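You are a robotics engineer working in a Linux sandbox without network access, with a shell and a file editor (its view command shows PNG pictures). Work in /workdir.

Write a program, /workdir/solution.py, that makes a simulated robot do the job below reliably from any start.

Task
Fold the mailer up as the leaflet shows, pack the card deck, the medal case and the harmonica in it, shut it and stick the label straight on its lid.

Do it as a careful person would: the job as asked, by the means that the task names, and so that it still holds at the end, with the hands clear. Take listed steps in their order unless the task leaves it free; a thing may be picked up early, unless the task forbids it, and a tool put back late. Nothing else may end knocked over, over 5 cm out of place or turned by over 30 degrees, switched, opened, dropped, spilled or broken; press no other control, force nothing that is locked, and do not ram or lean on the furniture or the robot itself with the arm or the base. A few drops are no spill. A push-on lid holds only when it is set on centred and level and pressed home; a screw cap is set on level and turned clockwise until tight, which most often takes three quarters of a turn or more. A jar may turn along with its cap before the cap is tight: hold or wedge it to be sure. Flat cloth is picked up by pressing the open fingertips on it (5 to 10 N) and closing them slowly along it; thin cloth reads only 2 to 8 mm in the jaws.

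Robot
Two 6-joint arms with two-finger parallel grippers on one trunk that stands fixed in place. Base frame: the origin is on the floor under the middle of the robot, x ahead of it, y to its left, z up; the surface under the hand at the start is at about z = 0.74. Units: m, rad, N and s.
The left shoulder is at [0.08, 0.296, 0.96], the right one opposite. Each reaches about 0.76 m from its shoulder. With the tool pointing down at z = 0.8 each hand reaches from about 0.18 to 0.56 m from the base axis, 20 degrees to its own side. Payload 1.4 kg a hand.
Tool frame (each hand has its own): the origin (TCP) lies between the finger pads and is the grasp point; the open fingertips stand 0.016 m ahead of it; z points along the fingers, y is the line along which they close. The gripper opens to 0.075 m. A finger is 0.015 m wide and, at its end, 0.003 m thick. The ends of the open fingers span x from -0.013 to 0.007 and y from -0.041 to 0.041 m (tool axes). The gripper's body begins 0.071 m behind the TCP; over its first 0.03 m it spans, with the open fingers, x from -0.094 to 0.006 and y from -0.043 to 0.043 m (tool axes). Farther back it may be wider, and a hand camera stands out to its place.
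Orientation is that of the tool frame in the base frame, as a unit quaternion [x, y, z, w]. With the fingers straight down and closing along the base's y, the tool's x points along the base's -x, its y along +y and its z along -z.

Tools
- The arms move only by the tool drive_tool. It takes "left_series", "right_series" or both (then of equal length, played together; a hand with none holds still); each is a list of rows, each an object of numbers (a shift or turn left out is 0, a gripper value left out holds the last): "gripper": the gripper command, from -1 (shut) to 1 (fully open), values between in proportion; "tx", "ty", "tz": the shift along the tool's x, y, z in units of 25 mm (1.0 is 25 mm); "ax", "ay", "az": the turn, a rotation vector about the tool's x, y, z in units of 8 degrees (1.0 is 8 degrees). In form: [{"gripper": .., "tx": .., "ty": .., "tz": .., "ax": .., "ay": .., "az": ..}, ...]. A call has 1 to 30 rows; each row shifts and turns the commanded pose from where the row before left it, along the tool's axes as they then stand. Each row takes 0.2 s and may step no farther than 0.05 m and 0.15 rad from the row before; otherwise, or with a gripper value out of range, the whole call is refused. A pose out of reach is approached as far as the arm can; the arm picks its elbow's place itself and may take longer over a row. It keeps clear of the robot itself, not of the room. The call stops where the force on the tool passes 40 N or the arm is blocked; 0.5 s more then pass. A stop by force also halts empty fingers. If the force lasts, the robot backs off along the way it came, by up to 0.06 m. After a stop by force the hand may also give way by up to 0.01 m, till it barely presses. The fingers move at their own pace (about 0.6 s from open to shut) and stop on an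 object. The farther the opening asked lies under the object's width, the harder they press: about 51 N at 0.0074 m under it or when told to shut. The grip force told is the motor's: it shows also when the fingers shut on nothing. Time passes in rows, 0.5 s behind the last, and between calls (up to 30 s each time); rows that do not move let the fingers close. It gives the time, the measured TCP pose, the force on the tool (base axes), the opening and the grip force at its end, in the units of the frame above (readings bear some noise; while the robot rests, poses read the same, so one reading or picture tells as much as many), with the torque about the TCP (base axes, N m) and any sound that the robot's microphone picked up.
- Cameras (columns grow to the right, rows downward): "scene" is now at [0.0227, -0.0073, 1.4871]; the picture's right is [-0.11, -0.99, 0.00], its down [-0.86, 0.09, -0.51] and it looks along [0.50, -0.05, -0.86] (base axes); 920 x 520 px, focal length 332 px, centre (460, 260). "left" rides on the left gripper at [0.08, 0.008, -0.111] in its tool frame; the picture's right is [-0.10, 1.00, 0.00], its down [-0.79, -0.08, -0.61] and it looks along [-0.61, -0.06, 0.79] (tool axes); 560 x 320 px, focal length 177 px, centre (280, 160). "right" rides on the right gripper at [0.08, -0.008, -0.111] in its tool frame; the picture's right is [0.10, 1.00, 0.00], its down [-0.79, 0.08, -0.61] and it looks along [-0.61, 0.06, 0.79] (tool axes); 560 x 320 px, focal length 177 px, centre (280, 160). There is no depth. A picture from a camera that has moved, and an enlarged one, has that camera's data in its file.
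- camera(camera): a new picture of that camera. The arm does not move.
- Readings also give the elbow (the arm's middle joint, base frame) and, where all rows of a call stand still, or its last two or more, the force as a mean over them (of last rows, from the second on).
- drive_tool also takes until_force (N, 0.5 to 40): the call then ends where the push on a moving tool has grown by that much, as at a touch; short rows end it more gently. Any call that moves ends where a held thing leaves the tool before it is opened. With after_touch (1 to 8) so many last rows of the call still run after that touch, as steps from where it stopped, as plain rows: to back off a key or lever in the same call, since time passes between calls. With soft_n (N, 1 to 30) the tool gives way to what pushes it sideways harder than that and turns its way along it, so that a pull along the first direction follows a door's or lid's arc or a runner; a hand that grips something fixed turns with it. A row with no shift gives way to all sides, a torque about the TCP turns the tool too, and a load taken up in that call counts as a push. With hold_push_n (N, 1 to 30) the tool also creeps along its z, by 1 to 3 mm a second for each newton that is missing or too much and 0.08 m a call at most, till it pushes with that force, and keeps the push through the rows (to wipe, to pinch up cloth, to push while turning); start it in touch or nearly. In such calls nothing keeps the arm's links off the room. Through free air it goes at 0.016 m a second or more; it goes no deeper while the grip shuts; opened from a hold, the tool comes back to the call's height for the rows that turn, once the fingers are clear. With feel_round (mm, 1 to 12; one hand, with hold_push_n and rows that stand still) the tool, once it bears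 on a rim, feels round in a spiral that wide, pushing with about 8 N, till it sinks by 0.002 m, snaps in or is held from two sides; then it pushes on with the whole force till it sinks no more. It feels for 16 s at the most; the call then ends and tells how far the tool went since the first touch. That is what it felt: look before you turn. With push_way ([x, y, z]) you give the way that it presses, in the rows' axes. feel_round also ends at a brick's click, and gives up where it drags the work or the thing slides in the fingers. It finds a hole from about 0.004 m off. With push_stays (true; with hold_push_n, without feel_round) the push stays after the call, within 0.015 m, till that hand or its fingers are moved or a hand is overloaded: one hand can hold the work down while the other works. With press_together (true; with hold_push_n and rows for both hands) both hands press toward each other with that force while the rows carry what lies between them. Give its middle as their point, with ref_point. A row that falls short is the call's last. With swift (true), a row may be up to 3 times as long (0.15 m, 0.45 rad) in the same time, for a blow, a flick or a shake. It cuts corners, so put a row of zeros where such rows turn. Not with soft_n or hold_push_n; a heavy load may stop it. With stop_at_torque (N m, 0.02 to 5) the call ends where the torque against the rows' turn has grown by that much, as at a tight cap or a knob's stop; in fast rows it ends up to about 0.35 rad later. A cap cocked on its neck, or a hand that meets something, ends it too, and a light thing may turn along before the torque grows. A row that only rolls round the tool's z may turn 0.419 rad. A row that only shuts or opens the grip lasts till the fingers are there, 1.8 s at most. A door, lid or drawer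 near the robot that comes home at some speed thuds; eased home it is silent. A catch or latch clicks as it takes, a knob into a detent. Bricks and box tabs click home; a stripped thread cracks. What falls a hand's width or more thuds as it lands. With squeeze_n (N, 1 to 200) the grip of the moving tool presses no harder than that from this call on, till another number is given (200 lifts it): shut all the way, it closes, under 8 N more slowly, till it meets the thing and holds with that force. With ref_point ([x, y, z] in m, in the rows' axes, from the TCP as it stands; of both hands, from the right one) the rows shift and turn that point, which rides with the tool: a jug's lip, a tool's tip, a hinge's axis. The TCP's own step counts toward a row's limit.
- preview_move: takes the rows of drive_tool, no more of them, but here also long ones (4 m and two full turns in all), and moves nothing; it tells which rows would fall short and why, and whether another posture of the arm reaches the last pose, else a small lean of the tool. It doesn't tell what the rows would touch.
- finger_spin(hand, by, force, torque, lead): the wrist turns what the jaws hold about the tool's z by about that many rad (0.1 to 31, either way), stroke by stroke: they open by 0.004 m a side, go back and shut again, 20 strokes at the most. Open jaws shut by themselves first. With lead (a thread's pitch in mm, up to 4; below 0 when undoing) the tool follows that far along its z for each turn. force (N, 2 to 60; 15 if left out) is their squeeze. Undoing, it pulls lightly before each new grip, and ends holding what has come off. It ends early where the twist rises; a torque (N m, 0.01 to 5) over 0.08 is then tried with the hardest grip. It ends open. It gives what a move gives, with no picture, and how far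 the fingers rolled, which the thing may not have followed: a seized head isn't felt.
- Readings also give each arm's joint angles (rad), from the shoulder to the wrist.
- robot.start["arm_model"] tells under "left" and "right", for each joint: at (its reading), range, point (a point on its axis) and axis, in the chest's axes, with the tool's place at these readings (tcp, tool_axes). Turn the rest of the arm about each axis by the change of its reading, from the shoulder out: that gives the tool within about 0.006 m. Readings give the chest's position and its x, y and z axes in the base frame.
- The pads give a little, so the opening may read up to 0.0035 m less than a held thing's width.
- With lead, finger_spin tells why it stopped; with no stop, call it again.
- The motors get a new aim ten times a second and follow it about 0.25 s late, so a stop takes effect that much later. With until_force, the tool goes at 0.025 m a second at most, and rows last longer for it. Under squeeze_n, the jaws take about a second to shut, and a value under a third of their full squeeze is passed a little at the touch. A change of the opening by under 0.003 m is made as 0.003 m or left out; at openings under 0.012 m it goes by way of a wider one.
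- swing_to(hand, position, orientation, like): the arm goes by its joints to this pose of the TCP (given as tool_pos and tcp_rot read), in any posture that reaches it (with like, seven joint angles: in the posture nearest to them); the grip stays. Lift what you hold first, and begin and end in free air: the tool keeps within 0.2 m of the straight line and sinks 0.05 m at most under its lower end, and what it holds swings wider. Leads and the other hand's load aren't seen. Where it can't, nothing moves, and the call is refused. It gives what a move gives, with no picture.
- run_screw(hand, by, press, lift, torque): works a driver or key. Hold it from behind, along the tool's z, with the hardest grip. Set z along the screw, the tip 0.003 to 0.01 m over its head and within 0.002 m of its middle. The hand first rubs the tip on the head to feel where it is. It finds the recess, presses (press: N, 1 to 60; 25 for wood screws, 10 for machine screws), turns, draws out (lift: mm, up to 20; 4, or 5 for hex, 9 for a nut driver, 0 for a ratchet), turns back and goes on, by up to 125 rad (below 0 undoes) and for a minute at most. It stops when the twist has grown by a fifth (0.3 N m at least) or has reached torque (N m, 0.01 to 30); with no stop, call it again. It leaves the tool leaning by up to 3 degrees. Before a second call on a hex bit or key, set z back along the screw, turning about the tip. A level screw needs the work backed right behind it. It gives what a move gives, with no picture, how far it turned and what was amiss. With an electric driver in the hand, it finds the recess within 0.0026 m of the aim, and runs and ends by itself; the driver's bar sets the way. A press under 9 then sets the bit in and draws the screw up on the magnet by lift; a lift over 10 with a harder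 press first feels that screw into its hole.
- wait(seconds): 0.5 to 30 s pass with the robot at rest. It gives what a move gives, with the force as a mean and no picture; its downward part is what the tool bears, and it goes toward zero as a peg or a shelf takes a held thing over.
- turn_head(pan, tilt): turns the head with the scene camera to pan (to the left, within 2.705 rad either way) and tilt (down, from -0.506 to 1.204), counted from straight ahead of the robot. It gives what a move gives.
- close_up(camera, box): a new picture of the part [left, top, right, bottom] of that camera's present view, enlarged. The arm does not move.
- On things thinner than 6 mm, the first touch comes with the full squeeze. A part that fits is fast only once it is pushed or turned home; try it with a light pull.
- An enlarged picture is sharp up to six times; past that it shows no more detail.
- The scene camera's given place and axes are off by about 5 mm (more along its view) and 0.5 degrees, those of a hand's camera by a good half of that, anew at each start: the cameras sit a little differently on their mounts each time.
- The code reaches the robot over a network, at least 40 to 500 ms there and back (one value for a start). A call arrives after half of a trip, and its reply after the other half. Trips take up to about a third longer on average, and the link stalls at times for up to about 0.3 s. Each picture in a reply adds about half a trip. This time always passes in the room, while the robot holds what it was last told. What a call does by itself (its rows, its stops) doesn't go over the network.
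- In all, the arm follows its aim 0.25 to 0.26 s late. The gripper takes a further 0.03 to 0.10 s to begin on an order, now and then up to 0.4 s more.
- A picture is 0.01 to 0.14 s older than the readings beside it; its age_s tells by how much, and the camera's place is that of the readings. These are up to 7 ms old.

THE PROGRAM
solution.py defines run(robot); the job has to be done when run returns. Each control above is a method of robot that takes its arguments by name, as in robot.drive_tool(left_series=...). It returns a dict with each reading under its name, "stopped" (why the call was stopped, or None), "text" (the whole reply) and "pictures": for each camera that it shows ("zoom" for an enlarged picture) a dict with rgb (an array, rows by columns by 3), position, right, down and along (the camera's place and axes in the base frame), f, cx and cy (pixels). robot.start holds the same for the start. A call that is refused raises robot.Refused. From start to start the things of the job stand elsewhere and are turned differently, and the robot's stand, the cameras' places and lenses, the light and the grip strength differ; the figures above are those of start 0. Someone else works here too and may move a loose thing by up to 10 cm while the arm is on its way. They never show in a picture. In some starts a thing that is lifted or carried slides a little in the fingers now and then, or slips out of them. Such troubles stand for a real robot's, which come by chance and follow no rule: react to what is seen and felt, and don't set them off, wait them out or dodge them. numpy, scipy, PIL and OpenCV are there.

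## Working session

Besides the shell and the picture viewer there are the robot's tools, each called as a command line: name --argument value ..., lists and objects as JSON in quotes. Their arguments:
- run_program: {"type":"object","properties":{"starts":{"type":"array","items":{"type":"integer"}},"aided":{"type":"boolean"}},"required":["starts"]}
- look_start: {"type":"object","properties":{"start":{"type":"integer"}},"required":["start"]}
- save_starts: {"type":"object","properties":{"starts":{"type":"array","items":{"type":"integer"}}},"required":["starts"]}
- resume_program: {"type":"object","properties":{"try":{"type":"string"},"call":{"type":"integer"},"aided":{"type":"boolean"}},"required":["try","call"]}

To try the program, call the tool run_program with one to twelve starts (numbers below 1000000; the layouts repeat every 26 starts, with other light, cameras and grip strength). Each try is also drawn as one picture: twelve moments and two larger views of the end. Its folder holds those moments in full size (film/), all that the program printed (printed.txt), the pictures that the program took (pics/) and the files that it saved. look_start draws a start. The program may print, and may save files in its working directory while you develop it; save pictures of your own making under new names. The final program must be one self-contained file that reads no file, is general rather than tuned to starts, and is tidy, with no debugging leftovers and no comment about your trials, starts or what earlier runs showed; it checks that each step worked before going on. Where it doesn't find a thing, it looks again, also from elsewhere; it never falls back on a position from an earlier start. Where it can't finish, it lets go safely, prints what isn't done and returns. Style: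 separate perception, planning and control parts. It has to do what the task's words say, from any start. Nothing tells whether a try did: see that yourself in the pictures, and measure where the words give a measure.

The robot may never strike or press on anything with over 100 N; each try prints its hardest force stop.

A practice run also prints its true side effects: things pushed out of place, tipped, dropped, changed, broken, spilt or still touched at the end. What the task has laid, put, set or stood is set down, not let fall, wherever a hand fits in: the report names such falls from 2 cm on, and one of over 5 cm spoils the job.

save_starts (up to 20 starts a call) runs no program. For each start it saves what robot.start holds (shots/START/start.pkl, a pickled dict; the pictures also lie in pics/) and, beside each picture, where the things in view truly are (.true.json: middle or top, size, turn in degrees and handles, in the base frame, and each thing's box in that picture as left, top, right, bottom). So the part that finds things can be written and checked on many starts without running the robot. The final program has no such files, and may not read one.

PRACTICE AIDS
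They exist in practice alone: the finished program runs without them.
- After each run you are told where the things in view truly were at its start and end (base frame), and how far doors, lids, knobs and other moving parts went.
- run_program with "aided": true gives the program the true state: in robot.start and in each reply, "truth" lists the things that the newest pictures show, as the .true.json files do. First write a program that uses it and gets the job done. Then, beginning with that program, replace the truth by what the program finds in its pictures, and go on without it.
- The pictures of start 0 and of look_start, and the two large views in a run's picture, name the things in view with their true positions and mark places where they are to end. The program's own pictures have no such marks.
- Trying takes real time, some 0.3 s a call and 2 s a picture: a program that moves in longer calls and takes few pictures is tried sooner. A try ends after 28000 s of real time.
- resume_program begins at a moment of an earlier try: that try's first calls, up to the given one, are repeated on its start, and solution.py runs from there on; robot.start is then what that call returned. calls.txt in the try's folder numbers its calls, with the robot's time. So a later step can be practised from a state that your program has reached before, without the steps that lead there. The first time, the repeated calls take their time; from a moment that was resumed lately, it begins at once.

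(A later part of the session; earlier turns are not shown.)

```bash
cd /workdir && cat src/g1_bench.py src/g4_walls.py src/h_run.py src/g5_lid.py
```

```text
# ======================================================================
# The job: moves and looks that all steps share
# ======================================================================

class Bench:
    """The robot at its table: control, cameras and the picture of the room that they share."""

    def __init__(self, robot):
        self.robot = robot
        self.control = Controller(robot)
        self.hands = self.control.hands
        self.eyes = Eyes(robot, self.hands)
        self.room = Room(self.hands)
        self.label = None
        self.stations = None
        self.packed = []
        self.carried = None

    @property
    def mailer(self):
        return self.room.mailer

    def travel(self, side, waypoint, margin=0.02, skip=(), exact=True):
        """Take a hand through free air to a waypoint."""
        hand = self.hands[side]
        q, slack = hand.arm.reach(waypoint.pose)
        opening = max(hand.opening, waypoint.opening or 0)
        route = self.room.route(side, hand.aim, q, opening, margin, skip) if slack > -0.02 else None
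        if route is None:
            raise Setback(f"the {side} hand has no clear way")
        self.control.glide(side, route, waypoint)
        if exact:
            self.control.confirm(side)

    def park(self, side, spot=(0.25, 0.33, 0.92)):
        hand, spot = self.hands[side], np.array(spot) * [1, -SIGN[side], 1]
        parked = Waypoint(poking(hand.arm, spot, 10), spot)
        if not np.allclose(hand.goal.pose, parked.pose, atol=0.002):
            self.travel(side, parked, exact=False)

    def look(self, expected=None, hands=(), slid=0.004):
        """Measure the mailer anew; `expected` gives an angle and its spread for creases that may have changed."""
        expected = expected or {}
        guess = self.mailer.folded({name: angle for name, (angle, _) in expected.items()})
        spread = np.r_[slid, slid, 500 * slid, [expected.get(name, (0, 3))[1] for name in CREASES]]
        corners = np.concatenate([place(T, PANELS[name].corners) for name, T in guess.frames().items()])
        views = [self.eyes.close_up(corners, 0.02 + 2 * slid)] + [self.eyes.from_hand(side) for side in hands]
        self.room.mailer, doubt, wrong = fit_mailer(views, guess, spread)
        return dict(zip(CREASES, doubt[3:])), wrong

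    def press(self, side, waypoint):
        self.travel(side, waypoint.drawn_back(0.025))
        self.control.move(side, waypoint.slack(), waypoint, pace=0.012)

    def release(self, side, pace=0.012):
        """Take a pressing hand off."""
        here = self.hands[side].here()
        self.control.move(side, here.but(0.003 * EZ), here.drawn_back(0.04), pace=pace)

    def pinch(self, opening=0.03, **grips):
        """Shut the jaws of one or both hands on the card."""
        for side, waypoint in grips.items():
            self.travel(side, waypoint.drawn_back(0.045, opening=opening))
        self.control.follow(0.012, **{side: [w.slack(opening=opening)] + [w.slack(opening=0)] * 4 for side, w in grips.items()})
        if any(not 0.0007 < self.hands[side].opening < 0.006 for side in grips):
            raise Setback("the jaws have missed the card")

    def let_go(self, *sides, opening=0.03):
        self.control.settings = {"squeeze_n": 200}
        places = {side: self.hands[side].here() for side in sides}
        self.control.follow(0.012, **{side: [w] + [w.but(opening=opening)] * 3 + [w.drawn_back(0.05, opening=opening)]
                                      for side, w in places.items()})

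    def stand_back(self):
        """Let go of whatever the hands hold or press on, and park them."""
        for side, hand in self.hands.items():
            hand.arm.load = NO_LOAD
            if self.room.clearance(side, hand.q, hand.opening, skip=["arm", "platform", "trunk"]) < 0.025:
                with suppress(Setback):
                    self.let_go(side, opening=min(hand.opening + 0.015, WIDE_OPEN))
        for side in (*SIDES, *SIDES):
            with suppress(Setback):
                self.park(side)


# ======================================================================
# The job: folding the walls
# ======================================================================

def back_off(bench, side, path, out, share=0.7):
    """Let a flap spring back slowly, by going back along its stroke."""
    back = [w.slack() for w in path[::-1]][:int(share * len(path)):2]
    bench.control.move(side, *back, back[-1].but(0.03 * out + 0.03 * EZ), pace=0.02)


def flick_up(bench, side, crease, push):
    """Feel for the table and for a flat flap's edge, and bend the flap so that a finger fits under it."""
    control, hand, path = bench.control, bench.hands[side], flick(bench.mailer, crease, push)
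    first, out = path[0].slack(), -unit(path[0].force)
    bench.travel(side, first.but(0.009 * out + 0.014 * EZ))
    control.move(side, first.but(0.009 * out), first.but(0.009 * out, force=-3 * EZ), pace=0.006)
    offset = -hand.miss()[2] * EZ
    control.move(side, *[first.but(offset, force=path[0].force - down * EZ) for down in (3, 0.5)], pace=0.006)
    offset -= out * np.clip(hand.miss() @ out, -0.01, 0.01)
    control.move(side, *[w.but(offset) for w in path[1:]], pace=0.012)
    control.move(side, path[-3].slack(offset), path[-3].slack(0.03 * out + 0.02 * EZ), pace=0.015)


def go_under(bench, side, path, out):
    """Bring a finger under a raised edge and go along a stroke from there."""
    bench.travel(side, path[0].slack(0.025 * out + 0.004 * EZ))
    bench.control.move(side, path[0].slack(0.01 * out), path[0].slack())
    if -bench.hands[side].miss() @ out > 0.012:
        bench.control.move(side, path[0].slack(0.03 * out + 0.01 * EZ))
        raise Setback("a finger does not get under the card")
    bench.control.move(side, *path, pace=0.013)


def hold_down(bench, side, spots, force, shapes, stroke, opening=0):
    """Press the card down at one of some spots, clear of the mailer's shapes and of the other hand's stroke."""
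    spots = place(bench.mailer.pose, [(x, y, CARD / 2) for x, y in spots])
    others = postures_on(bench.hands[OTHER[side]], stroke)
    hold, margin = plan_hold(bench.room, side, spots, some(shapes, 4), others, force, opening)
    if opening and margin < 0.008:
        hold, margin = plan_hold(bench.room, side, spots, some(shapes, 4), others, force, 0)
    if hold is None:
        raise Setback("the mailer cannot be held down")
    bench.park(OTHER[side])
    bench.press(side, hold)


def free_wing(bench, height):
    """Flick the left wing off the table till it rests at least so high."""
    mailer, hand = bench.mailer, bench.hands["right"]
    if edge_height(mailer, "back wall") > height:
        return
    hold_down(bench, "right", [(-0.03, 0.03), (-0.025, 0.015), (-0.02, 0)], 18, raising(mailer)[:11], flick(mailer, "back wall", 7))
    bench.control.move("right", hand.goal.but(force=hand.goal.force + mailer.way(0, 1, 0) * 2.5))
    for attempt in range(8):
        flick_up(bench, "left", "back wall", (7, 8, 6)[attempt % 3])
        bench.look({"back wall": (10, 8), "lid": (2, 4)}, ["left"])
        if edge_height(bench.mailer, "back wall") > 0.012:
            return bench.release("right")
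    raise Setback("the back wall does not come off the table")


def lift_front_wall(bench):
    """The front wall is too stiff to be flicked: it is held down while the rest is rocked up, and then let go."""
    for attempt in range(4):
        if bench.mailer.angles["front wall"] > 10:
            return
        free_wing(bench, 0.012 + 0.006 * attempt)
        mailer, out = bench.mailer, bench.mailer.way(0, 1, 0)
        shapes = rocking(mailer)
        path = wing_lift(shapes, "front wall")
        hold_down(bench, "right", [(x, -0.098) for x in (-0.03, 0, 0.03)], 16, shapes, path)
        bench.room.mailer = shapes[0]
        go_under(bench, "left", path, out)
        back_off(bench, "left", path, out)
        bench.room.mailer = mailer.on_front_wall(28)
        bench.park("left")
        bench.release("right", 0.004)
        bench.room.mailer = mailer
        bench.look({"front wall": (18, 8), "back wall": (mailer.angles["back wall"], 8)}, ["right"], 0.007)
    raise Setback("the front wall does not lift")


def lift_back_wall(bench):
    for attempt in range(4):
        if bench.mailer.angles["back wall"] > 20:
            return
        free_wing(bench, 0.012 + 0.006 * attempt)
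        shapes, out = raising(bench.mailer), bench.mailer.way(0, 1, 0)
        path = wing_lift(shapes, "back wall")
        hold_down(bench, "right", [(x, y) for x in (-0.02, 0.02) for y in (-0.025, -0.005)], 18, shapes, path)
        go_under(bench, "left", path, out)
        back_off(bench, "left", path, out)
        bench.release("right")
        bench.look({"back wall": (25, 18)}, ["left"])
    raise Setback("the back wall does not lift")


def fold_wall_over(bench, wall, spots):
    side, mailer, out = WALL_HANDS[wall], bench.mailer, bench.mailer.way(*PANELS[wall].outward)
    bench.park(side)
    shapes = [mailer.folded({wall: angle}) for angle in np.linspace(mailer.angles[wall], 142, 4)]
    hold_down(bench, OTHER[side], spots, 19, shapes, wall_overfold(mailer, wall), 0.06)
    for _ in range(3):
        path = wall_overfold(bench.mailer, wall)
        go_under(bench, side, path, out)
        bench.control.wait(20)
        back_off(bench, side, path, out)
        bench.look({wall: (80, 15), **({"lid": (5, 8)} if wall == "back wall" else {})}, [side], 0.008)
        if bench.mailer.angles[wall] > 75:
            return bench.release(OTHER[side])
    raise Setback(f"the {wall} does not stay up")


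def fold_long_walls(bench):
    lift_front_wall(bench)
    lift_back_wall(bench)
    if bench.mailer.angles["front wall"] <= 75:
        fold_wall_over(bench, "front wall", [(x, y) for x in (-0.02, 0) for y in (0.03, 0.045)])
    if bench.mailer.angles["back wall"] <= 75:
        fold_wall_over(bench, "back wall", [(0.18, 0), (0.195, 0), (0.21, 0), (0.19, 0.015)])


def hold_box_at(bench, side, goal, force):
    """Take the box by its front wall, slide it to a goal and hold it down there."""
    bench.park(OTHER[side])
    bench.pinch(**{side: wall_pinch(bench.mailer, side)})
    stages = stages_to(bench.mailer.folded({"front wall": 88}), goal)
    bench.control.move(side, *[wall_pinch(stage, side) for stage in stages], pace=0.012)
    bench.control.move(side, wall_pinch(stages[-1], side, force), pace=0.012)
    bench.room.mailer = stages[-1]
    bench.look({"front wall": (88, 6)}, slid=0.008)


def fold_ear(bench, side, ear):
    for _ in range(3):
        if bench.mailer.angles[ear] > 76:
            return
        path, _ = plan_pokes(bench.room, side, ear_touches(bench.mailer, ear, 142))
        if path is None:
            break
        bench.travel(side, path[0])
        bench.control.move(side, *path, pace=0.01)
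        bench.control.wait(10)
        back = [w.slack() for w in path[:len(path) // 3 - 1:-2]]
        bench.control.move(side, *back, back[-1].drawn_back(0.03).but(0.02 * EZ), pace=0.015)
        bench.look({ear: (80, 20), "back wall": (bench.mailer.angles["back wall"], 6)}, [side])
    if bench.mailer.angles[ear] <= 76:
        raise Setback(f"the {ear} does not stay in")


def straighten_back_wall(bench, side):
    mailer, ear = bench.mailer, side + " back ear"
    bench.pinch(0.026, **{side: ear_pinch(mailer, side, mailer.angles["back wall"], mailer.angles[ear], 0)})
    bench.control.move(side, ear_pinch(mailer, side, 93, 92, 0).but(force=1.5 * mailer.way(0, -1, -1)), pace=0.01)
    bench.control.wait(10)
    bench.control.move(side, ear_pinch(mailer, side, 85, 88, 0))
    bench.let_go(side, opening=0.026)
    bench.look({"back wall": (85, 6), ear: (85, 8)}, [side])


def expect_side(side, angles, spreads):
    return {side + part: pair for part, pair in zip(ROLL, zip(angles, spreads))}


def roll_side(bench, side):
    """Lift a side and bend its top over the ears, so that it stays well bent when it springs back."""
    out, crease = bench.mailer.way(SIGN[side], 0, 0), side + " outer wall"
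    for attempt in range(6):
        if roll_angle(bench.mailer, side) > 90 and bench.mailer.angles[side + " wall top"] > 35:
            return
        if edge_height(bench.mailer, crease) < 0.015 + 0.005 * attempt:
            flick_up(bench, side, crease, 4 + attempt % 3 / 2)
            bench.look(expect_side(side, (8, 3, 3), (8, 7, 7)), [side])
        if edge_height(bench.mailer, crease) > 0.01:
            path = side_roll(bench.mailer, side)
            go_under(bench, side, path, out)
            bench.control.wait(12)
            last = path[-1].slack()
            bench.control.move(side, last, last.but(0.03 * EZ - 0.01 * out), last.but(0.11 * EZ), pace=0.015)
            bench.look(expect_side(side, (45, 45, 15), (18, 20, 12)), [side])
    raise Setback(f"the {side} side does not roll")


def lock_side(bench, side):
    """Close the rolled side round the ears and press its tabs home."""
    control, path = bench.control, side_clasp(bench.mailer, side)
    around, shut, palm = side_closing(bench.mailer, side)
    bench.travel(side, path[0].drawn_back(0.045))
    control.move(side, *path, around)
    control.move(side, *[shut] * 5, pace=0.004)
    control.grip(side, 4)
    control.move(side, *[palm.but(force=-force * EZ) for force in (8, 16, 24, 24)])
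    control.settings, palm = {"squeeze_n": 200}, palm.but(opening=0.036)
    control.move(side, *[palm.but(force=-24 * EZ)] * 3, palm, palm.but(0.01 * EZ), palm.but(0.09 * EZ), pace=0.012)
    bench.look(expect_side(side, (85, 85, 85), (15, 15, 15)), [side])


def side_locked(mailer, side):
    return mailer.angles[side + " outer wall"] > 84 and roll_angle(mailer, side) > 255


def fold_side(bench, side):
    """Fold in a side's two ears and roll its double wall over them."""
    if side_locked(bench.mailer, side):
        return
    hold_box_at(bench, OTHER[side], bench.stations[side], 15)
    for ear in (" back ear", " front ear"):
        fold_ear(bench, side, side + ear)
    if bench.mailer.angles["back wall"] < 81:
        straighten_back_wall(bench, side)
    for _ in range(3):
        roll_side(bench, side)
        lock_side(bench, side)
        if side_locked(bench.mailer, side):
            press = top_press(bench.mailer, side)
            bench.travel(side, press.but(0.02 * EZ))
            bench.control.move(side, press, press.but(force=-24 * EZ), press.but(force=-24 * EZ), press, press.but(0.04 * EZ))
            bench.let_go(OTHER[side])
            return
    raise Setback(f"the {side} side does not lock")


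# ======================================================================
# The job: its steps
# ======================================================================

def side_creases(side):
    return ["back wall"] + [side + part for part in (" front ear", " back ear", *ROLL)]


# Each step goes on from whatever state the mailer is in; the creases are those that it may leave changed.
STEPS = (("find the mailer", find_mailer, None),
         ("calibrate the left arm", lambda bench: calibrate(bench, "left"), None),
         ("calibrate the right arm", lambda bench: calibrate(bench, "right"), None),
         ("make room for the mailer", clear_ground, None),
         ("lay the blank ready", lay_blank, None),
         ("fold the long walls", fold_long_walls, ["front wall", "back wall", "lid"]),
         ("fold the left side", lambda bench: fold_side(bench, "left"), side_creases("left")),
         ("fold the right side", lambda bench: fold_side(bench, "right"), side_creases("right")),
         ("pack the items", pack, ["lid"]),
         ("shut the lid", shut_lid, ["lid", "tuck flap", *WINGS]),
         ("stick the label on", stick_label, ["lid"]),
         ("press the label down", press_label, ["lid"]))
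TRIES = 5


def recover(bench, creases):
    """After a setback: take the hands away and see anew how the mailer and a lost item lie."""
    bench.stand_back()
    if creases:
        look_out(bench, LOOKOUTS[0])
        for spread, slid in ((25, 0.03), (10, 0.008)):
            bench.look({name: (bench.mailer.angles[name], spread) for name in creases}, slid=slid)
    if bench.carried:
        find_things(bench, [bench.carried])
        bench.carried = None


def carry_out(bench, step, creases):
    """Try a step till it works; gives what stood in its way the last time, or None."""
    trouble = None
    for _ in range(TRIES):
        try:
            if trouble:
                recover(bench, creases)
            step(bench)
            return None
        except (Setback, bench.robot.Refused) as setback:
            trouble = str(setback)
    return trouble


def run(robot):
    bench = Bench(robot)
    for number, (name, step, creases) in enumerate(STEPS):
        trouble = carry_out(bench, step, creases)
        if trouble:
            bench.stand_back()
            print(f"Stopped, as {trouble}. Not done: " + "; ".join(name for name, _, _ in STEPS[number:]) + ".")
            return
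    print("The mailer is folded, packed, shut and labelled.")


# ======================================================================
# The job: packing and shutting the box
# ======================================================================

def place_box(bench):
    """Bring the open box to where it is packed and shut."""
    for _ in range(3):
        if is_near(bench.mailer, bench.stations["lid"], 0.012, 3):
            return
        hold_box_at(bench, "left", bench.stations["lid"], 0)
        bench.let_go("left")
    raise Setback("the box cannot be moved into place")


def pack(bench):
    place_box(bench)
    for name in ITEMS:
        if name not in bench.packed:
            below = sum(ITEMS[other][2] for other in bench.packed)
            places, costs = packing_places(bench.mailer, bench.room.blocks[name], below)
            move_item(bench, name, places, costs, 0.1 - below, ["base", *bench.packed])
            bench.packed.append(name)
    bench.stand_back()
    bench.look({"lid": (bench.mailer.angles["lid"], 6)})


def bend_wings(bench):
    """Each hand holds a wing, and they bend them in by turns."""
    paths = {side: wing_crank(bench.mailer, side) for side in SIDES}
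    bench.pinch(0.024, **{side: path[0] for side, path in paths.items()})
    bench.control.follow(0.012, **{side: path[:1] for side, path in paths.items()})
    for side, path in paths.items():
        bench.control.move(side, *path, *path[-1:4:-1], pace=0.012)
    bench.room.mailer = bench.mailer.folded(dict.fromkeys(WINGS, 52))
    bench.let_go(*SIDES, opening=0.024)
    bench.look({**dict.fromkeys(WINGS, (52, 12)), "lid": (bench.mailer.angles["lid"], 6)}, SIDES)


def bend_tuck(bench):
    mailer, path = bench.mailer, tuck_crank(bench.mailer)
    bench.pinch(left=wall_pinch(mailer, "left"))
    bench.control.move("left", wall_pinch(mailer, "left", 10))
    bench.pinch(0.024, right=path[0])
    bench.control.move("right", *path, pace=0.012)
    bench.control.wait(10)
    bench.room.mailer = mailer.folded({"tuck flap": 62, "lid": -5})
    bench.control.move("right", tuck_crank(bench.mailer)[0], pace=0.012)
    bench.let_go("right", opening=0.024)
    bench.let_go("left")
    bench.look({"tuck flap": (65, 12), "lid": (-8, 8)}, ["right"])


def lower_lid(bench):
    """Take the lid down till its wings are caught between the side walls."""
    paths = {side: lid_carry(bench.mailer, side) for side in SIDES}
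    for side, path in paths.items():
        bench.travel(side, path[0])
    bench.control.follow(**paths)
    bench.control.wait(12)
    bench.control.follow(**{side: [path[-2].slack(), *(path[-4].slack(out * bench.mailer.way(SIGN[side], 0, 0.5)) for out in (0, 0.012, 0.05))]
                            for side, path in paths.items()})
    bench.look({**dict.fromkeys(WINGS, (85, 14)), "tuck flap": (66, 8), "lid": (30, 12)}, SIDES, 0.006)


def tuck_in(bench):
    control, hold, (leading, pressing) = bench.control, corner_hold(bench.mailer), tucking(bench.mailer)
    away = hold.slack(0.02 * EZ - 0.04 * bench.mailer.way(1, 0, 0))
    bench.travel("left", away)
    control.move("left", hold.slack(0.008 * EZ), hold.slack(), hold)
    bench.travel("right", leading[0].but(0.015 * EZ))
    control.move("right", *leading, *pressing[:2], pace=0.006)
    control.move("left", hold.slack(), away)
    control.move("right", *pressing[2:], pace=0.006)
    control.wait(3)
    bench.release("right")
    bench.stand_back()
    bench.look({"lid": (80, 15), "tuck flap": (80, 20)}, slid=0.008)


def lid_is_shut(mailer):
    return mailer.angles["lid"] > 84 and mailer.angles["tuck flap"] > 78


def shut_lid(bench):
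    for _ in range(9):
        angles = bench.mailer.angles
        wings = min(angles[wing] for wing in WINGS)
        if lid_is_shut(bench.mailer):
            return
        if wings < 35:
            bend_wings(bench)
        elif angles["tuck flap"] < 45:
            bend_tuck(bench)
        elif wings < 75 or angles["lid"] < 20:
            lower_lid(bench)
        else:
            tuck_in(bench)
    raise Setback("the lid does not shut")
```

```bash
cd /workdir && cat src/e3_lid.py src/e4_label.py src/e5_layout.py
```

```text
# ======================================================================
# Planning: strokes that shut the lid
# ======================================================================
# The wings and the tuck are bent beforehand, but not much: their spring is what holds the lid in the box.

PAD = np.array([-0.002, 0.0, 0.009])
WINGS = [side + " lid wing" for side in SIDES]


def bite(mailer, panel, point, way, flip, down):
    """The jaws hold a panel at a point of the flat blank, where the fingers point along `way` (degrees)."""
    T, along = mailer.frames()[panel], turned(EZ, way) @ EX
    return Waypoint(T[:3, :3] @ aimed(along, flip * np.cross(EZ, along)), place(T, [*point, 0]), PAD, 0, -down * EZ)


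def wing_crank(mailer, side):
    wing, sign = side + " lid wing", SIGN[side]
    return [bite(mailer.folded({wing: angle}), wing, (sign * 0.132, 0.205), 90 + sign * 125, sign, 3)
            for angle in np.linspace(mailer.angles[wing], 105, 12)]


def tuck_crank(mailer):
    """The right hand bends the tuck over; the lid goes back meanwhile, which keeps the hand in reach."""
    shapes = np.linspace((mailer.angles["tuck flap"], mailer.angles["lid"]), (114, -30), 16)
    return [bite(mailer.folded({"tuck flap": tuck, "lid": lid}), "tuck flap", (0.055, 0.294), 235, 1, 2) for tuck, lid in shapes]


def lid_carry(mailer, side):
    """From the side, one finger shoves a wing in and the other lies on the tuck; so they take the lid down."""
    wing, sign, start = side + " lid wing", SIGN[side], mailer.angles["lid"]
    rows = [(out, 0.008, start) for out in (0.055, 0.03, 0.015, 0)] + [(0, -0.002, lid) for lid in np.linspace(start, 66, 9)]
    path = []
    for out, lift, lid in rows:
        frames = mailer.folded({wing: 102, "lid": lid, "tuck flap": 68}).frames()
        low = place(frames[wing], [sign * 0.113, 0.217, -CARD / 2])
        span = low - place(frames["tuck flap"], [sign * 0.062, 0.26, -CARD / 2])
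        across, opening, inward = unit(span), np.linalg.norm(span), mailer.way(-sign, 0, 0)
        along = mailer.way(-sign, 0.25, 0)
        along = unit(along - across * (across @ along))
        axes = aimed(along, -sign * np.cross(across, along))
        force = 1.2 * inward * (out == 0) - 1.2 * EZ * np.clip((lid - start) / 12, 0, 1)
        path.append(Waypoint(axes, low - inward * out + frames["lid"][:3, 1] * lift, fingertip(axes, across, opening), opening, force))
    return path


def corner_hold(mailer):
    """The left hand's fingers on the top of the left wall, by the front corner."""
    inward = mailer.way(1, 0, 0)
    return Waypoint(aimed(leaning(inward, 40), inward), mailer.point(-0.096, -0.05, 0.0755), (-0.007, 0, 0.013), 0, -9 * EZ)


def tucking(mailer):
    """The right jaws straddle the tuck's crease and lead the tuck in behind the front wall; then one presses the lid home.

    Rows: progress, angles of the lid and of the tuck, gap of the rear finger, drive on the lid."""
    lid, tuck, front = mailer.angles["lid"], mailer.angles["tuck flap"], mailer.way(0, -1, 0)
    over = max(lid + 8, 40)
    rows = [(-5, lid, tuck - 14, 0.004, 0), (5, lid, tuck + 5, 0.008, 0), (30, lid + 6, 98, 0.012, 0.8),
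            (50, over, 122, 0.012, 1.4), (60, over + 8, 122, 0.004, 2), (80, 66, 122, 0.003, 2.4)]

    def straddling(across):
        return aimed(np.cross(mailer.way(1, 0, 0), across), mailer.way(1, 0, 0)) @ turned(EY, -32)

    leading, pressing = [], []
    for _, down, bent, gap, drive in ramp(rows, 5):
        frames = mailer.folded({"lid": down, "tuck flap": bent}).frames()
        tip = place(frames["tuck flap"], [0, 0.282, -CARD / 2])
        span = tip - place(frames["lid"], [0, 0.211, -CARD / 2 - gap])
        axes, opening = straddling(front if span[2] > 0 else unit(span)), min(np.linalg.norm(span), WIDE_OPEN)
        force = frames["tuck flap"][:3, 2] * 3.6 * np.clip((bent - tuck) / (122 - tuck), 0, 1) + frames["lid"][:3, 2] * drive
        leading.append(Waypoint(axes, tip, fingertip(axes, front, opening) + CORNER, opening, force))
    for down, opening, force in ((64, 0.055, 2.5), (68, 0.07, 3), (75, 0.07, 4), (82, 0.07, 5), (90, 0.07, 7)):
        axes, tip = straddling(front), place(mailer.folded({"lid": down}).frames()["lid"], [0, 0.213, -CARD / 2])
        pressing.append(Waypoint(axes, tip, fingertip(axes, -front, opening) + CORNER, opening, -force * EZ))
    return leading, pressing


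def lid_work(mailer):
    bent = mailer.folded({**dict.fromkeys(WINGS, 52), "tuck flap": 65, "lid": -9})
    return ([(side, wing_crank(mailer, side)) for side in SIDES] + [(side, lid_carry(bent, side)) for side in SIDES]
            + [("right", tuck_crank(mailer)), ("left", [wall_pinch(mailer, "left")]), ("left", [corner_hold(mailer)]),
               ("right", sum(tucking(bent.folded({"lid": 31})), []))])


# ======================================================================
# Planning: strokes that take and lay the label
# ======================================================================
# The right hand bites the label's overhanging end. A grip is the fingers' skew and the side that the camera is on.

LABEL_BITE, LABEL_OVERHANG, LABEL_DROOP = 0.012, 0.024, 8
LABEL_ON_LID = frame(origin=(0.02, 0, 0.0735))


def label_axes(label, grip, bend):
    """Tool axes on the end of a label, when that end is bent up by an angle; and the way to the upper finger."""
    (skew, flip), bent = grip, label[:3, :3] @ turned(EX, -bend)
    along = bent @ turned(EZ, skew) @ EY
    return aimed(along, flip * np.cross(bent[:, 2], along)), bent[:, 2]


def label_taking(label, grip, bend):
    """The lower finger gets under the label's end and lifts it to the upper one; then the label is peeled off."""
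    (axes, up), slope = label_axes(label, grip, bend), label[:3, :3] @ turned(EX, -bend) @ EY
    under = place(label, [0, -LABEL[1] / 2 - 0.003, 0]) + LABEL_BITE * slope
    lifted = place(label, [0, LABEL_OVERHANG - LABEL[1] / 2, 0]) - (LABEL_OVERHANG - LABEL_BITE) * slope
    closing = [Waypoint(axes, tip, fingertip(axes, -up, opening), opening) for tip, opening in (
        (under - 0.007 * up - 0.025 * axes[:, 2], 0.04), (under - 0.007 * up, 0.04), (under, 0.036), (lifted, 0.016))]
    shut = Waypoint(axes, lifted, opening=0)
    return closing + [shut] * 3, [shut.but(rise * EZ - 0.2 * rise * label[:3, 1]) for rise in (0.02, 0.05, 0.08)]


def label_laying(mailer, grip, bend):
    """The label's far end meets the lid first, and the rest is let down from there; then the fingers leave."""
    goal, free = mailer.pose @ LABEL_ON_LID, LABEL[1] - LABEL_BITE
    axes, touch = label_axes(goal, grip, bend)[0], free * np.sin(np.radians(bend + LABEL_DROOP))
    laying = [Waypoint(axes, place(goal, [0, LABEL[1] / 2 - np.sqrt((chord * free) ** 2 - z ** 2), z]), opening=0)
              for z, chord in zip(np.linspace(touch, 0.012, 4), (1, 0.975, 0.975, 0.99))]
    loose = laying[-1].but(0.004 * EZ, opening=0.012)
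    leaving = [loose] * 3 + [loose.but(-0.028 * goal[:3, 1]), loose.but(0.035 * EZ - 0.035 * goal[:3, 1])]
    return [laying[0].but(0.025 * EZ)] + laying, leaving


def label_dabs(mailer, spots, force=5):
    """Touches that press on spots of the label, with a hop before each and after the last."""
    tops = place(mailer.pose @ LABEL_ON_LID, [(x, y, 0) for x, y in spots])
    return [Touch(top + rise * EZ, -EZ, -push * EZ, mailer) for top in tops for rise, push in ((0.012, 0), (0, force), (0.012, 0))]


# ======================================================================
# Planning: where things go
# ======================================================================

def outward(arm, points):
    return unit((points - arm.base) * [1, 1, 0])


def poking(arm, points, lean=20):
    """Tool axes in the arm's own plane, leant away from the shoulder."""
    return aimed(leaning(outward(arm, points), lean), -outward(arm, points))


def plan_sightings(room, side, mount, count):
    """Joint angles from which pictures of the flat blank tell most about the arm's errors."""
    arm, random, tries = room.hands[side].arm, np.random.default_rng(0), 2500
    tips = random.uniform([0.24, -0.3, TABLE_Z + 0.14], [0.58, 0.3, TABLE_Z + 0.22], (tries, 3)) + 0.3 * arm.base * EY
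    ways = turned(EZ, random.uniform(0, 360, (2, tries))) @ EX
    poses = frame(aimed(leaning(ways[0], random.uniform(0, 60, tries)), ways[1]), tips)
    q, slack = arm.reach(poses)
    low_q, low_slack = arm.reach(frame(poses[:, :3, :3], tips - 0.13 * EZ))
    q, low_q = q[slack > 0.2], low_q[low_slack > 0.1][:200]
    gaps = room.gaps(side, q, WIDE_OPEN)
    q = q[(np.minimum(*gaps["table"]) > 0.115) & (np.min([np.minimum(*pair) for pair in gaps.values()], 0) > 0.04)]
    cameras, information = arm.true_tool(q) @ mount, []
    for camera in cameras:
        points, _, rates = outline_from(camera[:3, 3], room.mailer)
        x, y, z = place(inverse(camera), points).T
        seen = rates[(np.abs(x) < 1.4 * z) & (y > -0.8 * z) & (y < 0.3 * z) & (points[:, 0] > 0.2)]
        information.append(seen.T @ seen / 0.006 ** 2 * (len(seen) > 60) + np.eye(6))
    white, nudges = whitening(arm, q, mount, np.array(information)), 1e-3 * np.diag(ERROR_SPREAD)
    rates = white @ np.stack([camera_nudges(arm, q, mount, arm.errors + d, cameras) for d in nudges], -1) / 1e-3
    gains = np.swapaxes(rates, 1, 2) @ rates
    tip_rates = np.stack([place(arm.true_tool(low_q, arm.errors + d) - arm.true_tool(low_q), TIP) for d in nudges], -1)
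    tip_rates = tip_rates.reshape(-1, len(nudges))
    known, chosen = np.eye(len(nudges)), []
    for _ in range(count):
        best = np.argmin(np.sum(np.linalg.inv(known + gains) * (tip_rates.T @ tip_rates), axis=(1, 2)))
        known = known + gains[best]
        chosen.append(q[best])
        q, gains = np.delete(q, best, 0), np.delete(gains, best, 0)
    tour = [room.hands[side].aim]
    while chosen:
        tour.append(chosen.pop(np.argmin([np.abs(angles - tour[-1]).max() for angles in chosen])))
    return tour[1:]


def tool_margin(room, side, poses, opening, skip=()):
    """How freely the arm takes these tool poses (m): its reach, and its gaps to all but the table and the other arm."""
    q, slack = room.hands[side].arm.reach(poses.reshape(-1, 4, 4))
    margin = np.minimum(slack * 0.08, 0.02)
    live = margin > -0.005
    if live.any():
        gaps = room.gaps(side, q[live], opening, skip=[*skip, "arm"])
        del gaps["table"]
        margin[live] = np.minimum(margin[live], np.min([np.minimum(*pair) for pair in gaps.values()], axis=0))
    return margin.reshape(poses.shape[:-2])


def fixed_gap(room, points):
    return np.min([block.distance(points) for name, block in room.blocks.items() if name not in ITEMS], axis=0)


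def choose_station(room, wanted, footprint, work, turns):
    """The pose nearest to a wanted one where the mailer's footprint and the hands' paths for some work find room."""
    shifts = np.stack(np.meshgrid(np.arange(-0.06, 0.04, 0.015), np.arange(-0.03, 0.2, 0.015), turns), -1).reshape(-1, 3)
    numbers = wanted.numbers()[:3] + shifts
    poses = level(*numbers.T, wanted.pose[2, 3])
    tips = place(inverse(wanted.pose), [w.target for _, path in work for w in path])
    support = place(poses, np.r_[tips[tips[:, 2] < 0.005], PANELS["base"].corners])
    lack = np.maximum(0.02 - fixed_gap(room, place(poses, footprint)).min(1), 0)
    lack += np.maximum(room.table.outside(support).max(1) + 0.015, 0)
    for side, path in work:
        tools = poses[:, None] @ inverse(wanted.pose) @ np.array([w.pose for w in some(path, min(len(path), 5))])
        margin = tool_margin(room, side, tools, path[0].opening, ["mailer", *ITEMS])
        lack += np.maximum(0.012 - margin.min(1), 0)
    cost = 20 * lack + np.linalg.norm(shifts * [1.5, 1, 0.003], axis=1)
    return wanted.moved(*numbers[np.argmin(cost)])


def walls_work(mailer):
    lifted = mailer.folded({"back wall": 35})
    return [("left", flick(mailer, "back wall", 6)), ("left", wing_lift(raising(mailer), "back wall")),
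            ("left", wing_lift(rocking(mailer), "front wall")), ("left", wall_overfold(lifted, "back wall")),
            ("right", wall_overfold(lifted.folded({"front wall": 20}), "front wall"))]


def side_work(mailer, side):
    return [(side, flick(mailer, side + " outer wall", 4)), (side, side_roll(mailer, side)),
            (side, side_clasp(rolled(mailer, side, 50, 48, 110), side)), (side, side_closing(mailer, side)),
            (OTHER[side], [wall_pinch(mailer, OTHER[side])])]


def plan_stations(room):
    """Where the mailer is to lie for its long walls, each side and its lid; and the ground that this work covers."""
    upright = {"back wall": 88, "front wall": 88}
    sides = spots_on([side + part for side in SIDES for part in ROLL] + ["base"], 0.01)
    swept = np.concatenate([spots_on(PANELS, 0.01)] + [sides @ turned(EZ, turn).T for turn in (-13, -26, -39)])
    stations, covered = {}, []
    for name, wanted, footprint, work in (
            ("walls", Mailer(0.413, 0.002, -51), swept, walls_work),
            ("left", Mailer(0.4, 0.036, -90).folded(upright), sides, lambda mailer: side_work(mailer, "left")),
            ("right", Mailer(0.39, 0, -90).folded(upright), sides[sides[:, 0] > -0.1], lambda mailer: side_work(mailer, "right")),
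            ("lid", Mailer(0.425, 0, -90).folded(upright), PANELS["base"].corners, lid_work)):
        turns = np.arange(-2, 3) * (5 if name == "lid" else 10)
        stations[name] = station = choose_station(room, wanted, footprint, work(wanted), turns)
        tips = np.array([place(w.pose, TIP) for _, path in work(station) for w in path])
        covered += [place(station.pose, footprint), *(tips[tips[:, 2] < TABLE_Z + 0.03] + 0.03 * way for way in (EX, -EX, EY, -EY))]
    return stations, np.concatenate(covered)


def plan_label(room, label):
    """A grip on the label, its bends for taking and for laying it, and where the shut box is to stand for that."""
    def best_bend(stroke, bends):
        paths = [sum(stroke(bend), []) for bend in bends]
        poses = np.array([[w.pose for w in path] for path in paths])
        margins = np.minimum(tool_margin(room, "right", poses, 0.01, ["mailer", "feeder", *ITEMS]).min(1), 0.012)
        merits = margins - 0.0002 * np.abs(np.array(bends) - bends[0])
        return merits.max(), bends[np.argmax(merits)]

    plans = []
    for grip in ((-30, -1), (-15, -1), (30, 1), (15, 1), (0, 1)):
        taking = best_bend(lambda bend: label_taking(label, grip, bend), (36, 28, 44, 52))
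        for box in (room.mailer, *(room.mailer.moved(*pose) for pose in ((0.43, 0, -90), (0.44, 0, -68), (0.44, 0.04, -65)))):
            laying = best_bend(lambda bend: label_laying(box, grip, bend), (28, 36, 44))
            crowding = max(0.07 - fixed_gap(room, place(box.pose, spots_on(["base"], 0.02))).min(), 0)
            plans.append((taking[0] + laying[0] - 0.004 * (box is not room.mailer) - 0.3 * crowding, grip, taking[1], laying[1], box))
    return max(plans, key=lambda plan: plan[0])[1:]


def stages_to(mailer, goal):
    """Poses of the mailer, close together, on the straight way to a goal."""
    change = np.r_[goal.x - mailer.x, goal.y - mailer.y, wrap(goal.yaw - mailer.yaw)]
    count = int(np.max(np.abs(change) / [0.015, 0.015, 4])) + 2
    return [mailer.moved(*(mailer.numbers()[:3] + change * share)) for share in np.linspace(0, 1, count)]


def is_near(mailer, goal, distance=0.015, turn=5):
    return np.linalg.norm(mailer.pose[:2, 3] - goal.pose[:2, 3]) < distance and abs(wrap(mailer.yaw - goal.yaw)) < turn


def plan_slide(room, mailer, goal):
    """Poses, close together, by way of which the flat blank slides to a goal clear of things."""
    random, tries, middle = np.random.default_rng(0), 400, np.array([0, 0.052, 0])
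    turn = wrap(goal.yaw - mailer.yaw)
    begin, end = (np.tile(np.r_[m.point(*middle)[:2], mailer.yaw], (tries, 1)) for m in (mailer, goal))
    end[:, 2] += turn - 360 * np.sign(turn) * (np.arange(tries) % 4 == 3)
    via = begin + (end - begin) * random.random((tries, 1))
    via[1:, :2] += random.normal(0, 0.07, (tries - 1, 2))
    scale = np.array([1, 1, 0.004])
    legs = [np.linalg.norm((b - a) * scale, axis=1) for a, b in ((begin, via), (via, end))]

    def poses_along(k, counts):
        rows = np.concatenate([np.linspace(begin[k], via[k], counts[0], endpoint=False), np.linspace(via[k], end[k], counts[1])])
        return level(*np.moveaxis(rows, -1, 0), mailer.pose[2, 3]) @ frame(origin=-middle)

    outlines = place(poses_along(slice(None), (10, 11)), OUTLINE[::3])
    cost = legs[0] + legs[1] + 5 * np.maximum(0.36 - via[:, 0], 0)
    for name, block in room.blocks.items():
        lack = np.maximum(0.03 - block.distance(outlines).min(-1), 0).mean(0)
        cost += lack * (15 if name in ITEMS else 300)
    best = np.argmin(cost)
    poses = poses_along(best, (int(legs[0][best] / 0.02) + 1, int(legs[1][best] / 0.02) + 2))
    return [mailer.moved(*T[:2, 3], yaw_of(T)) for T in poses]


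def plan_drag(room, stages):
    """Tracks for two fingertips, far apart on the flat card, that drag it through as many stages as they can."""
    lying = stages[0].lying()
    spots = spots_on(lying, 0.045, 0.014)
    tracks = place(np.array([stage.pose for stage in stages]), spots).swapaxes(0, 1)
    lasts, postures = {}, {}
    for side, hand in room.hands.items():
        axes = poking(hand.arm, tracks)
        poses = frame(axes, tracks - axes @ TIP)
        postures[side] = hand.arm.reach(poses.reshape(-1, 4, 4))[0].reshape(len(spots), -1, 6)
        free = (tool_margin(room, side, poses, 0, ["mailer"]) > 0.015) & (room.table.outside(tracks) < -0.015)
        lasts[side] = np.cumprod(free, axis=1).sum(1) - 1
    last = np.minimum(lasts["left"][:, None], lasts["right"])
    span = np.linalg.norm(spots[:, None] - spots, axis=-1)
    merit = np.where(last > 0, last / (len(stages) - 1) * np.clip((span - 0.1) / 0.2, 0, 1) ** 2 + 0.1 * span, 0)
    for i, j in zip(*np.unravel_index(np.argsort(-merit, axis=None)[:np.sum(merit > 0)], merit.shape)):
        if all(room.robot_margin("left", postures["left"][i, k], [(postures["right"][j, k], 0)]) > 0.035
               for k in some(range(last[i, j] + 1), 4)):
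            return {"left": tracks[i, :last[i, j] + 1], "right": tracks[j, :last[i, j] + 1]}
    return None


class Ground:
    """A map of how far each spot of the table is from some points."""

    STEP, CORNER = 0.005, np.array([-0.2, -1.0])

    def __init__(self, points):
        free = np.ones((300, 400), np.uint8)
        free[self.cells(points)] = 0
        self.map = cv2.distanceTransform(free, cv2.DIST_L2, 5) * self.STEP

    def cells(self, points):
        return tuple(np.moveaxis(np.clip((points[..., :2] - self.CORNER) / self.STEP, 0, [299, 399]).astype(int), -1, 0))

    def gap(self, poses, size):
        """How far an item of this size at these poses is from the points."""
        body = np.array([(x, y, 0) for x in np.linspace(-0.5, 0.5, 5) for y in (-0.5, 0, 0.5)]) * size
        return self.map[self.cells(place(poses, body))].min(-1)


def grasps_of(item):
    """Tool poses, in an item's frame, that take it across its width."""
    poses = []
    for flip in (0, 180):
        for tilt in (-30, -15, 0, 12, 24, 36, 48):
            axes = aimed(-EZ, turned(EZ, flip) @ EX) @ turned(EY, -tilt)
            lowest = (axes @ (TIP_CORNERS - PAD).T)[2].min()
            poses.append(frame(axes, EZ * (0.003 - item.size[2] / 2 - lowest) - axes @ PAD))
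    return np.array(poses)


def plan_transfer(room, name, places, costs, lift, skip=()):
    """The hand, grasp and place that suit best for moving an item to one of some places; and the margin (m)."""
    item, skip, plans = room.blocks[name], [name, *skip], []
    grasps = grasps_of(item)

    def margins(side, poses, opening, rise):
        return np.min([tool_margin(room, side, frame(origin=up * EZ) @ poses, opening, skip) for up in (0, rise / 2, rise)], 0)

    for side in SIDES:
        pick = margins(side, item.pose @ grasps, WIDE_OPEN, 0.035)
        usable = np.argsort(-pick)[:max(np.sum(pick > 0), 1)]
        put = margins(side, places[:, None] @ grasps[usable], item.size[1] + 0.012, lift)
        margin = np.minimum(pick[usable], put)
        merit = margin + 0.1 * (pick[usable] + put) - costs[:, None] + 0.005 * -SIGN[side] * item.centre[1]
        k, g = np.unravel_index(np.argmax(merit), merit.shape)
        plans.append((merit[k, g], side, grasps[usable[g]], places[k], margin[k, g]))
    return max(plans, key=lambda plan: plan[0])[1:]


def packing_places(mailer, item, below):
    """Poses for an item on a stack in the middle of the box, where wings and tuck pass it; and what speaks against each."""
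    yaw, roll = (v.ravel() for v in np.meshgrid(np.arange(0, 360, 15), np.array([0, -1, 1]) * np.degrees(0.007 / item.size[1])))
    height = CARD / 2 + below + item.size[2] / 2 + item.size[1] / 2 * np.abs(np.sin(np.radians(roll)))
    poses = mailer.pose @ frame(turned(EZ, yaw) @ turned(EX, roll), height[:, None] * EZ + 0.003 * EY)
    reach = item.size[0] / 2 * np.abs(np.sin(np.radians(yaw))) + item.size[1] / 2 * np.abs(np.cos(np.radians(yaw)))
    return poses, 0.0002 * np.abs(roll) + np.maximum(reach - 0.035, 0) * np.interp(below, [0.017, 0.034], [0.1, 0.6])


def parking_places(room, name, ground):
    """Poses on free ground for an item, lengthwise to an arm, and what speaks against each."""
    item = room.blocks[name]
    x, y, turn = (v.ravel() for v in np.meshgrid(np.arange(0.24, 0.67, 0.02), np.arange(-0.62, 0.63, 0.02), (-40, 0, 40, 180)))
    poses = level(x, y, np.degrees(np.arctan2(y - 0.3 * np.sign(y), x - 0.08)) + turn, item.centre[2])
    jaws = place(poses, np.array([(u, v, 0) for u in (-0.05, 0, 0.05) for v in (-0.045, 0.045)]))
    others = np.min([block.distance(jaws).min(1) for other, block in room.blocks.items() if other != name], axis=0)
    lack = np.maximum(0.035 - ground.gap(poses, item.size), 0) + np.maximum(0.025 - others, 0)
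    lack += np.maximum(room.table.outside(jaws).max(1) + 0.025, 0)
    costs = lack + 0.02 * np.linalg.norm(poses[:, :2, 3] - item.centre[:2], axis=1) + 0.05 * np.maximum(x - 0.55, 0)
    best = np.argsort(costs)[:120]
    return poses[best], costs[best]
```

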